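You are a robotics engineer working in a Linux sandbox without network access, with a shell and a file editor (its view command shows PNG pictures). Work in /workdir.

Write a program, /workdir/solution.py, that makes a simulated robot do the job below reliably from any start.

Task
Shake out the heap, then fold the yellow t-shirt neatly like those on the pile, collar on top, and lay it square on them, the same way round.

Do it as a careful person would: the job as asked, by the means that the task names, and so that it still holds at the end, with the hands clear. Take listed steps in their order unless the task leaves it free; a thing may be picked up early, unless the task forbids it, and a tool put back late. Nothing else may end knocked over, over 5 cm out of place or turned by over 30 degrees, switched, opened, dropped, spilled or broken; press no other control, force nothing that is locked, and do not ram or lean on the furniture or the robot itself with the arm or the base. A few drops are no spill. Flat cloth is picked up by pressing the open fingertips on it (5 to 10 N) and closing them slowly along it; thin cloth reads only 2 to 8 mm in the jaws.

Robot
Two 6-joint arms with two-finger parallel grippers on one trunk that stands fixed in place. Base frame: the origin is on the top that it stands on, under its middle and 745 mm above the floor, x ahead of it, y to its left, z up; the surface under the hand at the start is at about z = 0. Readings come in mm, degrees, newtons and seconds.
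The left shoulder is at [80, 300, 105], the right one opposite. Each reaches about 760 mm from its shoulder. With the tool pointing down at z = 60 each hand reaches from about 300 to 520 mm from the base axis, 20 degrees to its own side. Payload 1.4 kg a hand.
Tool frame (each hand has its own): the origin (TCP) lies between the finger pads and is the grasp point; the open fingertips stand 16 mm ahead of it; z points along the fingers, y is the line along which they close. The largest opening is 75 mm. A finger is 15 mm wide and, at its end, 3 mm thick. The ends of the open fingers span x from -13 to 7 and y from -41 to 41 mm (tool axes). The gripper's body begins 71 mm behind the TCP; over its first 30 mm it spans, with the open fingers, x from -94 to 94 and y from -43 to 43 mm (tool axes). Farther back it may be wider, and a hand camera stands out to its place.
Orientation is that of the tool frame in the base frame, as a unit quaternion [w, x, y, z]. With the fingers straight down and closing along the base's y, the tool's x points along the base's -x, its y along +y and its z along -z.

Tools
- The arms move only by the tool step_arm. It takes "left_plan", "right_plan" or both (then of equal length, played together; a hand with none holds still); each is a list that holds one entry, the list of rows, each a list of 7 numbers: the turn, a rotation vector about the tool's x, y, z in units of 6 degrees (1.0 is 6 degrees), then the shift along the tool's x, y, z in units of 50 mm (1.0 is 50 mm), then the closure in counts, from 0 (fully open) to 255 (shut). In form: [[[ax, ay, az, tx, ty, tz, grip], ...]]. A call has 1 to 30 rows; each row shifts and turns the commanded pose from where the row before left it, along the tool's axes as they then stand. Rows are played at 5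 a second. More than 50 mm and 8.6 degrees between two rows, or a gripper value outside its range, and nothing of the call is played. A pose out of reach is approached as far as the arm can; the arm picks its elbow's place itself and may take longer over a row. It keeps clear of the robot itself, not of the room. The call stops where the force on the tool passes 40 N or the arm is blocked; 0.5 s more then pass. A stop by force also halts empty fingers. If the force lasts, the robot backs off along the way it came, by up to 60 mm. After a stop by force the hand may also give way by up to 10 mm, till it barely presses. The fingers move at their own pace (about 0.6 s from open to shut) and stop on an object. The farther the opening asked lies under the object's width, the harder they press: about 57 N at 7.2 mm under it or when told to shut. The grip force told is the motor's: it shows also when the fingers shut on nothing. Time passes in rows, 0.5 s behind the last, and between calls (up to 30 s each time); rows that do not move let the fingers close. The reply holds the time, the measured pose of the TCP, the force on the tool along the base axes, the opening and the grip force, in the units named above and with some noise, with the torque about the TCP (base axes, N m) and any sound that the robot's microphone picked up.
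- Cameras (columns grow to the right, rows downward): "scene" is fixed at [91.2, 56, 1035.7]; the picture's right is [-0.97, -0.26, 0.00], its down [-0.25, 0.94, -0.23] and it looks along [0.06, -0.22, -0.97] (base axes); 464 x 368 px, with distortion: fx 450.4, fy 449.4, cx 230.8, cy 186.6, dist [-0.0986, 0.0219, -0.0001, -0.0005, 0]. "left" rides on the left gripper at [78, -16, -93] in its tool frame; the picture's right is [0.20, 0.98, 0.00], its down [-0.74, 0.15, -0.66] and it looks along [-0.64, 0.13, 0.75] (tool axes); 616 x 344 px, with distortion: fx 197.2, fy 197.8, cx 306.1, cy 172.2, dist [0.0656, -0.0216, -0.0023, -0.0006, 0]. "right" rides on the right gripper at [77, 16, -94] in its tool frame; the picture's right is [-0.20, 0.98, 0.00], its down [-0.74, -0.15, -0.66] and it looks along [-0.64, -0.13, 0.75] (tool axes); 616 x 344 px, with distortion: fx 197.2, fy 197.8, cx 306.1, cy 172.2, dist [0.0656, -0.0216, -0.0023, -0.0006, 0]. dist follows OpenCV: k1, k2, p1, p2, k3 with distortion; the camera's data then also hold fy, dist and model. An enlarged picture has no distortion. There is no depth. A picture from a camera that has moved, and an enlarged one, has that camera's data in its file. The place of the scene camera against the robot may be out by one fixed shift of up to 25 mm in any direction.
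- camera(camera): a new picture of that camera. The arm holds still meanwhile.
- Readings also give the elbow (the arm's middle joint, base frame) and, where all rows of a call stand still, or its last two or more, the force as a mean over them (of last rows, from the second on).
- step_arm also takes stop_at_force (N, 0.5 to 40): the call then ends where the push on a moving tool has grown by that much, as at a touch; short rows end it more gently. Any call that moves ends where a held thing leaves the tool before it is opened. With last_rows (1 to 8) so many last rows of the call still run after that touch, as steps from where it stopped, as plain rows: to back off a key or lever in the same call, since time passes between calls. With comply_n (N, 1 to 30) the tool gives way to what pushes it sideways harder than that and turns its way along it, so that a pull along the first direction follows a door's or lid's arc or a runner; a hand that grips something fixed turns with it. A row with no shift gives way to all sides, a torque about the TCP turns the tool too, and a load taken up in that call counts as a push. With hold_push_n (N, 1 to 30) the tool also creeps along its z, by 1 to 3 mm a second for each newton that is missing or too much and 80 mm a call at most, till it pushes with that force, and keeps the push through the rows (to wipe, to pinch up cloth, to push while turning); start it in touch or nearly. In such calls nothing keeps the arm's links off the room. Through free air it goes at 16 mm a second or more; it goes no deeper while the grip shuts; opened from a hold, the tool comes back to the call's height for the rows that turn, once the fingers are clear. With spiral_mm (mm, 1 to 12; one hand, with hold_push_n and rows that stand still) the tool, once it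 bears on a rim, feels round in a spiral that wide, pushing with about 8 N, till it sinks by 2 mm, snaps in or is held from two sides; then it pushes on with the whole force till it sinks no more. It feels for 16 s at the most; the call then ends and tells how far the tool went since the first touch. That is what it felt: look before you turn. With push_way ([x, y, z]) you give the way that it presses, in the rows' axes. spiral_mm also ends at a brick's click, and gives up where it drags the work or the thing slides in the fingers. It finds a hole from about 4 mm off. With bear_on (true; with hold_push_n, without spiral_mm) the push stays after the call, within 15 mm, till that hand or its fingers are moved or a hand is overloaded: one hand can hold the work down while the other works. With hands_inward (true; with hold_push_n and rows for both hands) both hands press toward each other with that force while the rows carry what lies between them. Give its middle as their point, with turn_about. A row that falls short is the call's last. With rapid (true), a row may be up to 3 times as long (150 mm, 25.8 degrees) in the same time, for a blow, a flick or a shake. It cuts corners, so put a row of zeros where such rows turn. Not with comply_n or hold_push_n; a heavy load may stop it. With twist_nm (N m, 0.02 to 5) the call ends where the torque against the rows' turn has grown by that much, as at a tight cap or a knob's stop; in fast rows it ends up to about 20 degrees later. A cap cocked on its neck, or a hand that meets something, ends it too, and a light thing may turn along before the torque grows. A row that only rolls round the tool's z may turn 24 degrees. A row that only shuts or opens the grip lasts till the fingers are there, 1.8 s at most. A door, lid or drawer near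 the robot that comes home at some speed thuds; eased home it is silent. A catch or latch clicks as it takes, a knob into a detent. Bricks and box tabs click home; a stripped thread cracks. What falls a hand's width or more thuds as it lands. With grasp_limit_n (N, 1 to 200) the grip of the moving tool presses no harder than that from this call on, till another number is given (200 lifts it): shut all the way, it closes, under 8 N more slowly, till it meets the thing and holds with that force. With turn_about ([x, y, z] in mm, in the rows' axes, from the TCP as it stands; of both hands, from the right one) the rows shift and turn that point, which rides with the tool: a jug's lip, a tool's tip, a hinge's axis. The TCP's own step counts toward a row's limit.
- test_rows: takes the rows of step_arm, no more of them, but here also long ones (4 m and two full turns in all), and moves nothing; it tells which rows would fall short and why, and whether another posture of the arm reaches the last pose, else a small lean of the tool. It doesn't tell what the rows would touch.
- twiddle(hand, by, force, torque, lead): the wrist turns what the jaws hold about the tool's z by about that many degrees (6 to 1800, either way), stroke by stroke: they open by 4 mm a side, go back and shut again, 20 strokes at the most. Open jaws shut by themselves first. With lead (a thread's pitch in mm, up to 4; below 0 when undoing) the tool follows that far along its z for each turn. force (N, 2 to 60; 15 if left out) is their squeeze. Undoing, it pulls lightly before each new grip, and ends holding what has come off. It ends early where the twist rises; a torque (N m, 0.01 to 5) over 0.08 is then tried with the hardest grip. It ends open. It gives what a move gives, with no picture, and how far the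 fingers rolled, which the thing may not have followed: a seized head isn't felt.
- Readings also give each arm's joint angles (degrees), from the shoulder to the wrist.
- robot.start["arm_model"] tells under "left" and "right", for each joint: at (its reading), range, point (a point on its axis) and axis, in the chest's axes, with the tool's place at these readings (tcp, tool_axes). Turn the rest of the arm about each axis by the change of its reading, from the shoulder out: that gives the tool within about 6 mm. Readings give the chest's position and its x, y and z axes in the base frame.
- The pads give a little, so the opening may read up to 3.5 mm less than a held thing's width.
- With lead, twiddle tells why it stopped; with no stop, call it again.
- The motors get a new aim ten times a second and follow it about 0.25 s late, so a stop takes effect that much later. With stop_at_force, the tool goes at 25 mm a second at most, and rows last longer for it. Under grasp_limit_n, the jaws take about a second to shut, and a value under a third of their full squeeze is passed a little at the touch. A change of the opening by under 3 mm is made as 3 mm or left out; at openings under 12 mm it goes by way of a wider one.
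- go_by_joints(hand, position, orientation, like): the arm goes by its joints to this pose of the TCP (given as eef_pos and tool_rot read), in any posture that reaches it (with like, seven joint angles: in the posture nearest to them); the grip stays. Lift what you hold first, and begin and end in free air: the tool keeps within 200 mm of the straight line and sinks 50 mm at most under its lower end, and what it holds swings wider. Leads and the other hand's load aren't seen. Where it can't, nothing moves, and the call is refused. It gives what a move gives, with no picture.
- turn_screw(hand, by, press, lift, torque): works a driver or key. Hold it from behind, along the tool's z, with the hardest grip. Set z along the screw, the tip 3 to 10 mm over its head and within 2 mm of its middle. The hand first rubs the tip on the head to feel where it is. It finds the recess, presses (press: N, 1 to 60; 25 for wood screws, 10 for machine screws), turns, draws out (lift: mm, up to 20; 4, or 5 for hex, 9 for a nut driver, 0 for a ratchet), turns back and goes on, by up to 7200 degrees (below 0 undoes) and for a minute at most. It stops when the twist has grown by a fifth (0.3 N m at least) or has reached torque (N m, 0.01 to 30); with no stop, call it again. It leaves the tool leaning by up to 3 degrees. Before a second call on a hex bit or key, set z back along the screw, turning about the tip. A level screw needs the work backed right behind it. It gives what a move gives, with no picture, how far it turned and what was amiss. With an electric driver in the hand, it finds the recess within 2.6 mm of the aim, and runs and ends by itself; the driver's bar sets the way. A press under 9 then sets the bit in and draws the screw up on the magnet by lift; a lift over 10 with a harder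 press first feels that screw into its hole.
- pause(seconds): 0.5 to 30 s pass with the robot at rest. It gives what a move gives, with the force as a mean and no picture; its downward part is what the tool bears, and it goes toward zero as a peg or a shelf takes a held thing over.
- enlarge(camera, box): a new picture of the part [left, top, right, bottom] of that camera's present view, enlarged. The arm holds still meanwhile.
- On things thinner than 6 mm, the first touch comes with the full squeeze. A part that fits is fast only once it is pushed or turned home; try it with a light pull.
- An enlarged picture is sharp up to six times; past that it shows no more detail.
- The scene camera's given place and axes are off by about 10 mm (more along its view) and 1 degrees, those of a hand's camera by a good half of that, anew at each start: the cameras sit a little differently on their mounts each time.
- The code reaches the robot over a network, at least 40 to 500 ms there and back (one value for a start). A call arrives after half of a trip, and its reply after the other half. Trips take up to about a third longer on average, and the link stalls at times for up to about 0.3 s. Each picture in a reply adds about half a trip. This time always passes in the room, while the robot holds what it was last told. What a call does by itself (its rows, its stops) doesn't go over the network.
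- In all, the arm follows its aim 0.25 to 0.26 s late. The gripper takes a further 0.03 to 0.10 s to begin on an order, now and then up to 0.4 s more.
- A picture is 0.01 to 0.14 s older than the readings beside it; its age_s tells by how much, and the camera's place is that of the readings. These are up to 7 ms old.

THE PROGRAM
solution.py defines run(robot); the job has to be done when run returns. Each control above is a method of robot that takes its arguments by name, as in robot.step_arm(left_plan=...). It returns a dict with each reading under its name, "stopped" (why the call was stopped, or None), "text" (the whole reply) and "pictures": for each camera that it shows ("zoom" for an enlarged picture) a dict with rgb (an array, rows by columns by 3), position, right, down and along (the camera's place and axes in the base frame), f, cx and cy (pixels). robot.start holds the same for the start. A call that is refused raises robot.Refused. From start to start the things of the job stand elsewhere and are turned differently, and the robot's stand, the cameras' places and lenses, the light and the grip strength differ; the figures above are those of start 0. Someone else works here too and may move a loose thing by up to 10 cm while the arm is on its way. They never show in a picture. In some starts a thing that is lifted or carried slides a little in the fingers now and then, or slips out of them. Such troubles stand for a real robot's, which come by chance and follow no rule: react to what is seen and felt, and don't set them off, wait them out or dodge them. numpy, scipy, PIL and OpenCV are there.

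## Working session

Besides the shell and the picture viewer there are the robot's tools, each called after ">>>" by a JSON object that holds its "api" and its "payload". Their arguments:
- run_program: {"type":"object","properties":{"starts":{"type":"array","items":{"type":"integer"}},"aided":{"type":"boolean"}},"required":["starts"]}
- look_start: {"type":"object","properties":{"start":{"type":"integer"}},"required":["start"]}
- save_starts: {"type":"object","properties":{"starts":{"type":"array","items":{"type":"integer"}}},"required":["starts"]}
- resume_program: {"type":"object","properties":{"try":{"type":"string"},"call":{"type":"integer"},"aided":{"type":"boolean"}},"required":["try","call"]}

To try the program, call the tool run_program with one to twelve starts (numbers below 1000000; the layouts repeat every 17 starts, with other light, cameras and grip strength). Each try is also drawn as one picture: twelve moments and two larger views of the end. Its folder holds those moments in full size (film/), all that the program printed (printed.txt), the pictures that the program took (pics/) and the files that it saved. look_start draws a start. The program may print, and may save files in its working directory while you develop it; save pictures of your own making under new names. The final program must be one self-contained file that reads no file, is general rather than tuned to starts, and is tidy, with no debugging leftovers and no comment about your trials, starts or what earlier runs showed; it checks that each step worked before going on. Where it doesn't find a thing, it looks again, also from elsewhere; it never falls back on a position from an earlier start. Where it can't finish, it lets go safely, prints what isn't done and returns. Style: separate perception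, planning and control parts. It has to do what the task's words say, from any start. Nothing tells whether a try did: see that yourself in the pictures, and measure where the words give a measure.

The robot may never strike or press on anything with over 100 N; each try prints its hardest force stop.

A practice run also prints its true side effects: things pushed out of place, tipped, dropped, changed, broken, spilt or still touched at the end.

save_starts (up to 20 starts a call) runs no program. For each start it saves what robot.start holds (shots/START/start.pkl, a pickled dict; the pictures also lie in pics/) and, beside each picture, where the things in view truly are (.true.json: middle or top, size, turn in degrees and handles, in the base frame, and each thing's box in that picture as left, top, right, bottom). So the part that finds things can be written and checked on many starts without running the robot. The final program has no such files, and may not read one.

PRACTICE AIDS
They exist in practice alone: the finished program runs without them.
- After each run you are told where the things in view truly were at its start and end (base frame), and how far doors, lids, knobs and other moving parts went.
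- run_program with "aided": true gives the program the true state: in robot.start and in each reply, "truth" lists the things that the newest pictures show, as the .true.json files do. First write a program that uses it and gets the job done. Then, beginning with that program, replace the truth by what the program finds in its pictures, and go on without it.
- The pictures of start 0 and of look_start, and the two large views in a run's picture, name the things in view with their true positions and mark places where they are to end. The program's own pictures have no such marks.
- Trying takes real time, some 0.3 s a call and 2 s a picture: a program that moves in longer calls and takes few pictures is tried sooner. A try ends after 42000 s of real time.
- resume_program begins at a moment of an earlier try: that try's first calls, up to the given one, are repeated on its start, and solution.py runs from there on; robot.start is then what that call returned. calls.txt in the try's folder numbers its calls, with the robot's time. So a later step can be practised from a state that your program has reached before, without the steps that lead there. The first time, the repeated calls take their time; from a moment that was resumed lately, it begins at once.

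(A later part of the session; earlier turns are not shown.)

```bash
cd /workdir; cat solution.py; ls; ls src tmp; wc -l src/*.py
```

```text
import sys; sys.path.insert(0,'/workdir/src')
import j_job
from dev import *
@guarded
def run(robot):
    k={0:0,8:0,3:0,9:0, 2:1,11:1,4:1,14:1}.get(start_no(),2)
    j_job.V.update(span=(135,102,102)[k],depth=(36,36,55)[k],once=1,stay=1,hangs=4,stop=start_no() in (0,2,5,3,4,6))
    j_job.run(robot)
pics
runs
shots
solution.py
src
start0
tmp
src:
__pycache__
a_head.py
b_sight.py
c_reach.py
ctl0.py
d_calib.py
dev.py
e_arms.py
f_station.py
g_shirt.py
h_moves.py
i_plans.py
j_job.py
kin.py
x_ops.py

tmp:
__pycache__
a.png
b.png
body.pkl
brief.sh
build.py
built.py
c1.py
c10.py
c11.py
c12.py
c13.py
c14.py
c15.py
c16.py
c17.py
c18.py
c2.py
c3.pkl
c3.py
c4.py
c5.py
c6.py
c7.py
c8.py
c9.py
d1.py
d2.py
d3.py
d4.py
d5.py
d6.py
d7.py
d8.py
d9.py
dev_err.py
dry.sh
e1.py
e10.py
e11.py
e12.py
e13.py
e14.py
e14_1.pkl
e14_10.pkl
e14_11.pkl
e14_12.pkl
e14_13.pkl
e14_14.pkl
e14_15.pkl
e14_3.pkl
e14_7.pkl
e14_8.pkl
e14_9.pkl
e15.py
e16.py
e17.py
e18.py
e19.py
e2.py
e20.py
e21.py
e22.py
e23.py
e24.py
e3.py
e4.py
e5.py
e6.py
e7.py
e8.py
e9.py
ed.py
err.txt
f1.py
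f2.py
f3.py
f_start0
f_start1
f_start10
f_start11
f_start12
f_start13
f_start14
f_start15
f_start16
f_start2
f_start20
f_start21
f_start22
f_start23
f_start24
f_start26
f_start27
f_start3
f_start31
f_start33
f_start4
f_start5
f_start6
f_start7
f_start8
f_start9
fake.py
fin.py
g.py
g1.py
g2.py
g3.py
gaps.py
geo.py
h2.py
h3.py
h4.py
h5.py
h6.py
h7.py
h8.py
h9.py
hm.py
k.py
last.py
lm.py
m.py
maps.py
mont.py
o1.txt
o2.txt
old
p1.py
pin.py
pr.py
sol013.py
sol019.py
sol020.py
sol021.py
sol022.py
sol025.py
src017
src018
src019
src020
src021
src022
src025
sum.sh
tc.py
why.py
x.py
    65 src/a_head.py
   173 src/b_sight.py
   340 src/c_reach.py
    41 src/ctl0.py
   157 src/d_calib.py
    88 src/dev.py
   118 src/e_arms.py
   191 src/f_station.py
   110 src/g_shirt.py
   206 src/h_moves.py
   467 src/i_plans.py
   239 src/j_job.py
    30 src/kin.py
    38 src/x_ops.py
  2263 total
```

```bash
cd /workdir; cat > solution.py <<'E'
import sys; sys.path.insert(0,'/workdir/src')
import j_job
from dev import *
@guarded
def run(robot):
    j_job.V.update(once=1,hangs=4)
    j_job.run(robot)
E
cat tmp/dry.sh; cat src/j_job.py
```

```text
cd /workdir; a=("$@"); n=$(( (${#a[@]}+1)/2 )); (python tmp/fake.py ${a[@]:0:n} > tmp/o1.txt 2>&1 & python tmp/fake.py ${a[@]:n} > tmp/o2.txt 2>&1; wait); cat tmp/o1.txt tmp/o2.txt | cut -c1-330
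for s in "$@"; do grep -v "lies folded\|^ *$" tmp/f_start$s/out.txt | sed "s/^/$s /" | cut -c1-200; done
from h_moves import *
# =============================================================================
# The job
# =============================================================================

PACKET_TOP, SLIP_ON_BOARD = PILE_TOP + 28.0, 10.0
FLAT_FIT, FOLDED_FIT, EDGE_TOLERANCE = 0.62, 0.45, 25.0


class Job:
    def __init__(self, robot):
        self.station = Station(robot)
        self.handler = Handler(self.station)
        self.arms, self.cell = self.station.arms, self.station.cell
        self.cloth = self.shape = self.frame = self.fit = None
        self.pile_hand = self.pile_place = self.home = self.pile = None
        self.top, self.surveys = (pink, PILE_TOP), [9, 7]

    def prepare(self):
        self.pile_hand, glimpsed = self.station.spot_pile()
        self.cell.open_side = SIDE[self.pile_hand]
        area, centre = patch_in(self.station.view_from_above(self.pile_hand, glimpsed), *self.top)
        self.pile_place = centre if area else glimpsed
        self.station.robot.note('pile at', glimpsed, area, centre)  # DEV
        self.station.calibrate(self.pile_place)

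    def locate(self, shape, guess, shift=80, turn=25):
        """Looks at the shirt, which should have this shape, and tells how well it has."""
        self.cloth, self.shape = self.station.look(15.0 if shape is FOLDED else 4.0), shape
        self.frame, self.fit = match(self.cloth, shape, guess, shift, turn)
        self.station.robot.show(None, self.cloth.rgb, [], [self.cloth.outline, self.frame.place(shape)])  # DEV
        self.station.robot.note('located', self.station.robot.name, self.frame.origin, round(self.frame.heading, 1), round(self.fit, 2), self.cloth.area)  # DEV
        return self.fit

    def stage(self, number, name):  # DEV
        self.station.robot.stage, self.station.robot.name, self.station.robot.probing = number, name, bool(number)  # DEV
# DEV
    @staticmethod
    def check(fine, trouble):
        if not fine:
            raise Untidy(trouble)

    def insist(self, step, *arguments):
        """Takes a step; where the fingers miss the cloth, looks again and repeats it."""
        for _ in range(3):
            try:
                return step(*arguments)
            except Missed as trouble:
                self.station.robot.note('Missed', trouble)  # DEV
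                if self.frame:
                    self.locate(self.shape, self.frame, 110, 15)
        return step(*arguments)

    def hang_by_tips(self, skirt, askew):
        self.cloth, self.frame = self.station.look(), None
        self.station.robot.show('heap', self.cloth.rgb, [grip.point for grip in tip_grips(self.cloth, skirt, askew)[0].values()])  # DEV
        self.handler.shake_out(tip_grips(self.cloth, skirt, askew), self.cloth, BY_CUFFS)
        return self.locate(pattern(end=295), Frame([480, 45 * self.cell.open_side], 180))

    def hang_by_hem(self):
        self.handler.shake_out([hem_grips(self.cloth, self.frame, slack) for slack in ((9, -27), (54, -63))], self.cloth, BY_HEM)
        return self.locate(pattern(), Frame([155, 0], BY_HEM.slant * self.cell.open_side))

    def survey(self):
        if self.surveys:
            self.station.survey(self.cloth, self.frame, self.surveys.pop(0))
            self.locate(self.shape, self.frame, 30, 5)

    def spread_out(self):
        """Shakes the shirt out by its tips until its hem shows, and then by the hem until all of it lies flat."""
        askew = False
        for _ in range(9):
            if _ >= V.get('hangs', 9): break  # DEV
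            skirt = self.frame and find_skirt(self.cloth, self.frame)
            try:
                if skirt:
                    self.shape, self.frame = SKIRT, skirt
                    self.survey()
                    self.stage('1', 'hem')  # DEV
                    with contextlib.suppress(NoWay, Missed):
                        if self.insist(self.hang_by_hem) > FLAT_FIT and abs(self.frame.heading) < 12:
                            return self.survey()
                        continue
                self.stage('', 'cuff')  # DEV
                self.insist(self.hang_by_tips, skirt, askew)
                askew = True
            except Slipped:
                self.station.robot.note('Slipped')  # DEV
                self.frame, askew = None, False
        raise Setback("the shirt does not come to lie flat")

    def fold_by_hanging(self):
        side, hands = self.cell.open_side, (self.pile_hand, OTHER[self.pile_hand])
        self.handler.shake_out([dict(zip(hands, fold_line_grips(self.cloth, self.frame, side, inset)))
                                for inset in (15, 24, 35, 50)], self.cloth, BY_SIDE)
        return self.locate(pattern([-side]), Frame([325, 228 * side], -90 * side))

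    def fold_side(self, side, folded):
        """Folds in what sticks out on one side, with both hands at once if they can."""
        moves = side_fold(self.cloth, self.frame, side)
        if not moves:
            return
        try:
            self.handler.carry([moves], self.cloth)
        except NoWay:
            self.station.robot.note('one by one')  # DEV
            for move in moves:
                self.handler.carry([[move]], self.cloth)
        self.locate(pattern(folded), self.frame, 20, 5)

    def fold_sides(self):
        """Folds both sides over the back; a shirt that lies face up is turned over with the first of them."""
        side = self.cell.open_side
        if self.cloth.flower is None:
            self.stage('2', 'side')  # DEV
            self.insist(self.fold_side, side, [side])
            side = -side
        else:
            self.stage('2', 'sidehang')  # DEV
            self.check(self.insist(self.fold_by_hanging) > 0.45, "the shirt did not land flat when it was turned over")
        self.stage('3', 'side')  # DEV
        self.insist(self.fold_side, side, (1, -1))
        self.stage('', 'tuck')  # DEV
        for side in (-side, side):
            with contextlib.suppress(NoWay, Missed):
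                self.insist(self.fold_side, side, (1, -1))
        self.check(self.fit > FOLDED_FIT, "the sides are not folded in straight")

    def fold_across(self):
        self.handler.carry(cross_folds(self.cloth, self.frame), self.cloth, 45.0)
        self.check(self.locate(FOLDED, self.frame, 40, 10) > FOLDED_FIT, "the hem did not come to lie on the shoulders")

    def see_top(self, place):
        colour, z = self.top
        return self.station.look_at_pile(self.pile_hand, place, colour, z - 6)

    def find_pile(self, place):
        """The frame of the pile that stands near a place."""
        for _ in range(3):
            top = self.see_top(place)
            if np.linalg.norm(top.centre - place) < 30:
                break
            place = top.centre
        pile, fit = folded_frame(top, self.pile)
        self.station.robot.show('pile', top.rgb, [top.flower], [top.outline, pile.place(PILED)])  # DEV
        self.station.robot.note('pile', pile.place(FOLDED_MIDDLE), round(pile.heading, 1), round(fit, 2), top.area, pile.local(top.flower), self.station.robot.things())  # DEV
        return pile

    def way_onto(self, pile):
        """Moves by which the hands can lay the shirt on a pile that stands there, or None."""
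        self.cell.pile = pile
        options = (stacking(self.cloth, self.frame, pile, span) for span in FOLD_SPANS)
        return next((moves for moves in options if any(carries(self.cell, self.arms.now, moves, 45.0))), None)

    def slide_pile(self, goal):
        self.cell.pile = None
        self.handler.slide(self.pile_hand, sliding(self.cell, self.pile_hand, self.pile, goal, min(self.top[1], PILE_TOP + 12)))
        self.pile = goal

    def fetch_pile(self):
        """Slides the pile to where both hands reach it."""
        self.home = self.pile = self.find_pile(self.pile_place)
        for goal in itertools.islice(filter(self.way_onto, pile_places(self.cloth, self.pile)), 3):
            self.station.robot.note('goal', goal.place(FOLDED_MIDDLE), goal.heading)  # DEV
            self.slide_pile(goal)
            self.pile = self.find_pile(goal.place(FOLDED_MIDDLE))
            if self.way_onto(self.pile):
                return
        raise NoWay("there is no place where both hands reach the pile")

    def lay_on(self):
        self.check(self.fit > FOLDED_FIT, "the folded shirt has come apart")
        moves = self.way_onto(self.pile)
        if not moves:
            raise NoWay("the hands cannot take the shirt to the pile")
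        self.handler.carry([moves], self.cloth, 45.0)
        self.top = (yellow, PACKET_TOP)

    def inspect(self):
        """Whether the shirt lies face up and square on the pile."""
        top = self.see_top(self.pile.place(FOLDED_MIDDLE))
        self.station.robot.show('top', top.rgb, [], [top.outline, self.pile.place(PILED)])  # DEV
        self.station.robot.note('margins', margins(top, self.pile), top.flower is not None and self.pile.local(top.flower), self.station.robot.things())  # DEV
        self.station.robot.close_ups(self)  # DEV
        return top.flower is not None and abs(margins(top, self.pile)).max() < EDGE_TOLERANCE

    def return_pile(self):
        """Slides the pile back; the shirts stop a little short, since they may have slipped ahead on their board."""
        middle = self.pile.local(self.see_top(self.pile.place(FOLDED_MIDDLE)).centre)
        goal = Frame(self.home.origin + SLIP_ON_BOARD * unit(slide_corner(self.home, self.pile) - self.home.place(FOLDED_MIDDLE)
                                                             - [0, self.cell.open_side]), self.home.heading)
        for _ in range(3):
            self.slide_pile(goal)
            self.pile = Frame(self.see_top(goal.place(FOLDED_MIDDLE)).centre, goal.heading, middle)
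            self.station.robot.note('back', self.pile.origin - goal.origin, self.station.robot.things())  # DEV
            if np.linalg.norm(self.pile.origin - goal.origin) < 22:
                self.station.robot.close_ups(self, 'home')  # DEV
                return
        raise Setback("the pile is not quite back in its place")

    def shake_and_fold(self):
        self.spread_out()
        self.fold_sides()
        self.stage('4', 'half')  # DEV
        self.insist(self.fold_across)

    def do(self):
        self.prepare()
        try:
            self.shake_and_fold()
        except Setback as trouble:
            print(f"Starting over: {trouble}.")
            self.station.robot.note('Setback', trouble)  # DEV
            if V.get('once'): raise  # DEV
            self.handler.put_down()
            self.frame = None
            self.shake_and_fold()
        self.fetch_pile()
        self.stage('5', 'half')  # DEV
        self.insist(self.lay_on)
        self.check(self.inspect(), "the shirt does not lie square on the pile")

    def tidy_up(self):
        self.handler.put_down()
        if V.get('stay'): return  # DEV
        if self.pile is not self.home:
            self.return_pile()


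def run(robot):
    job, troubles = Job(robot), []
    robot.job(job)  # DEV
    for part in (job.do, job.tidy_up, job.station.withdraw):
        try:
            part()
        except (Setback, robot.Refused) as trouble:
            robot.trace()  # DEV
            troubles.append(str(trouble))
    print(f"Not done: {'; '.join(troubles)}." if troubles else "The shirt lies folded on the pile.")
```

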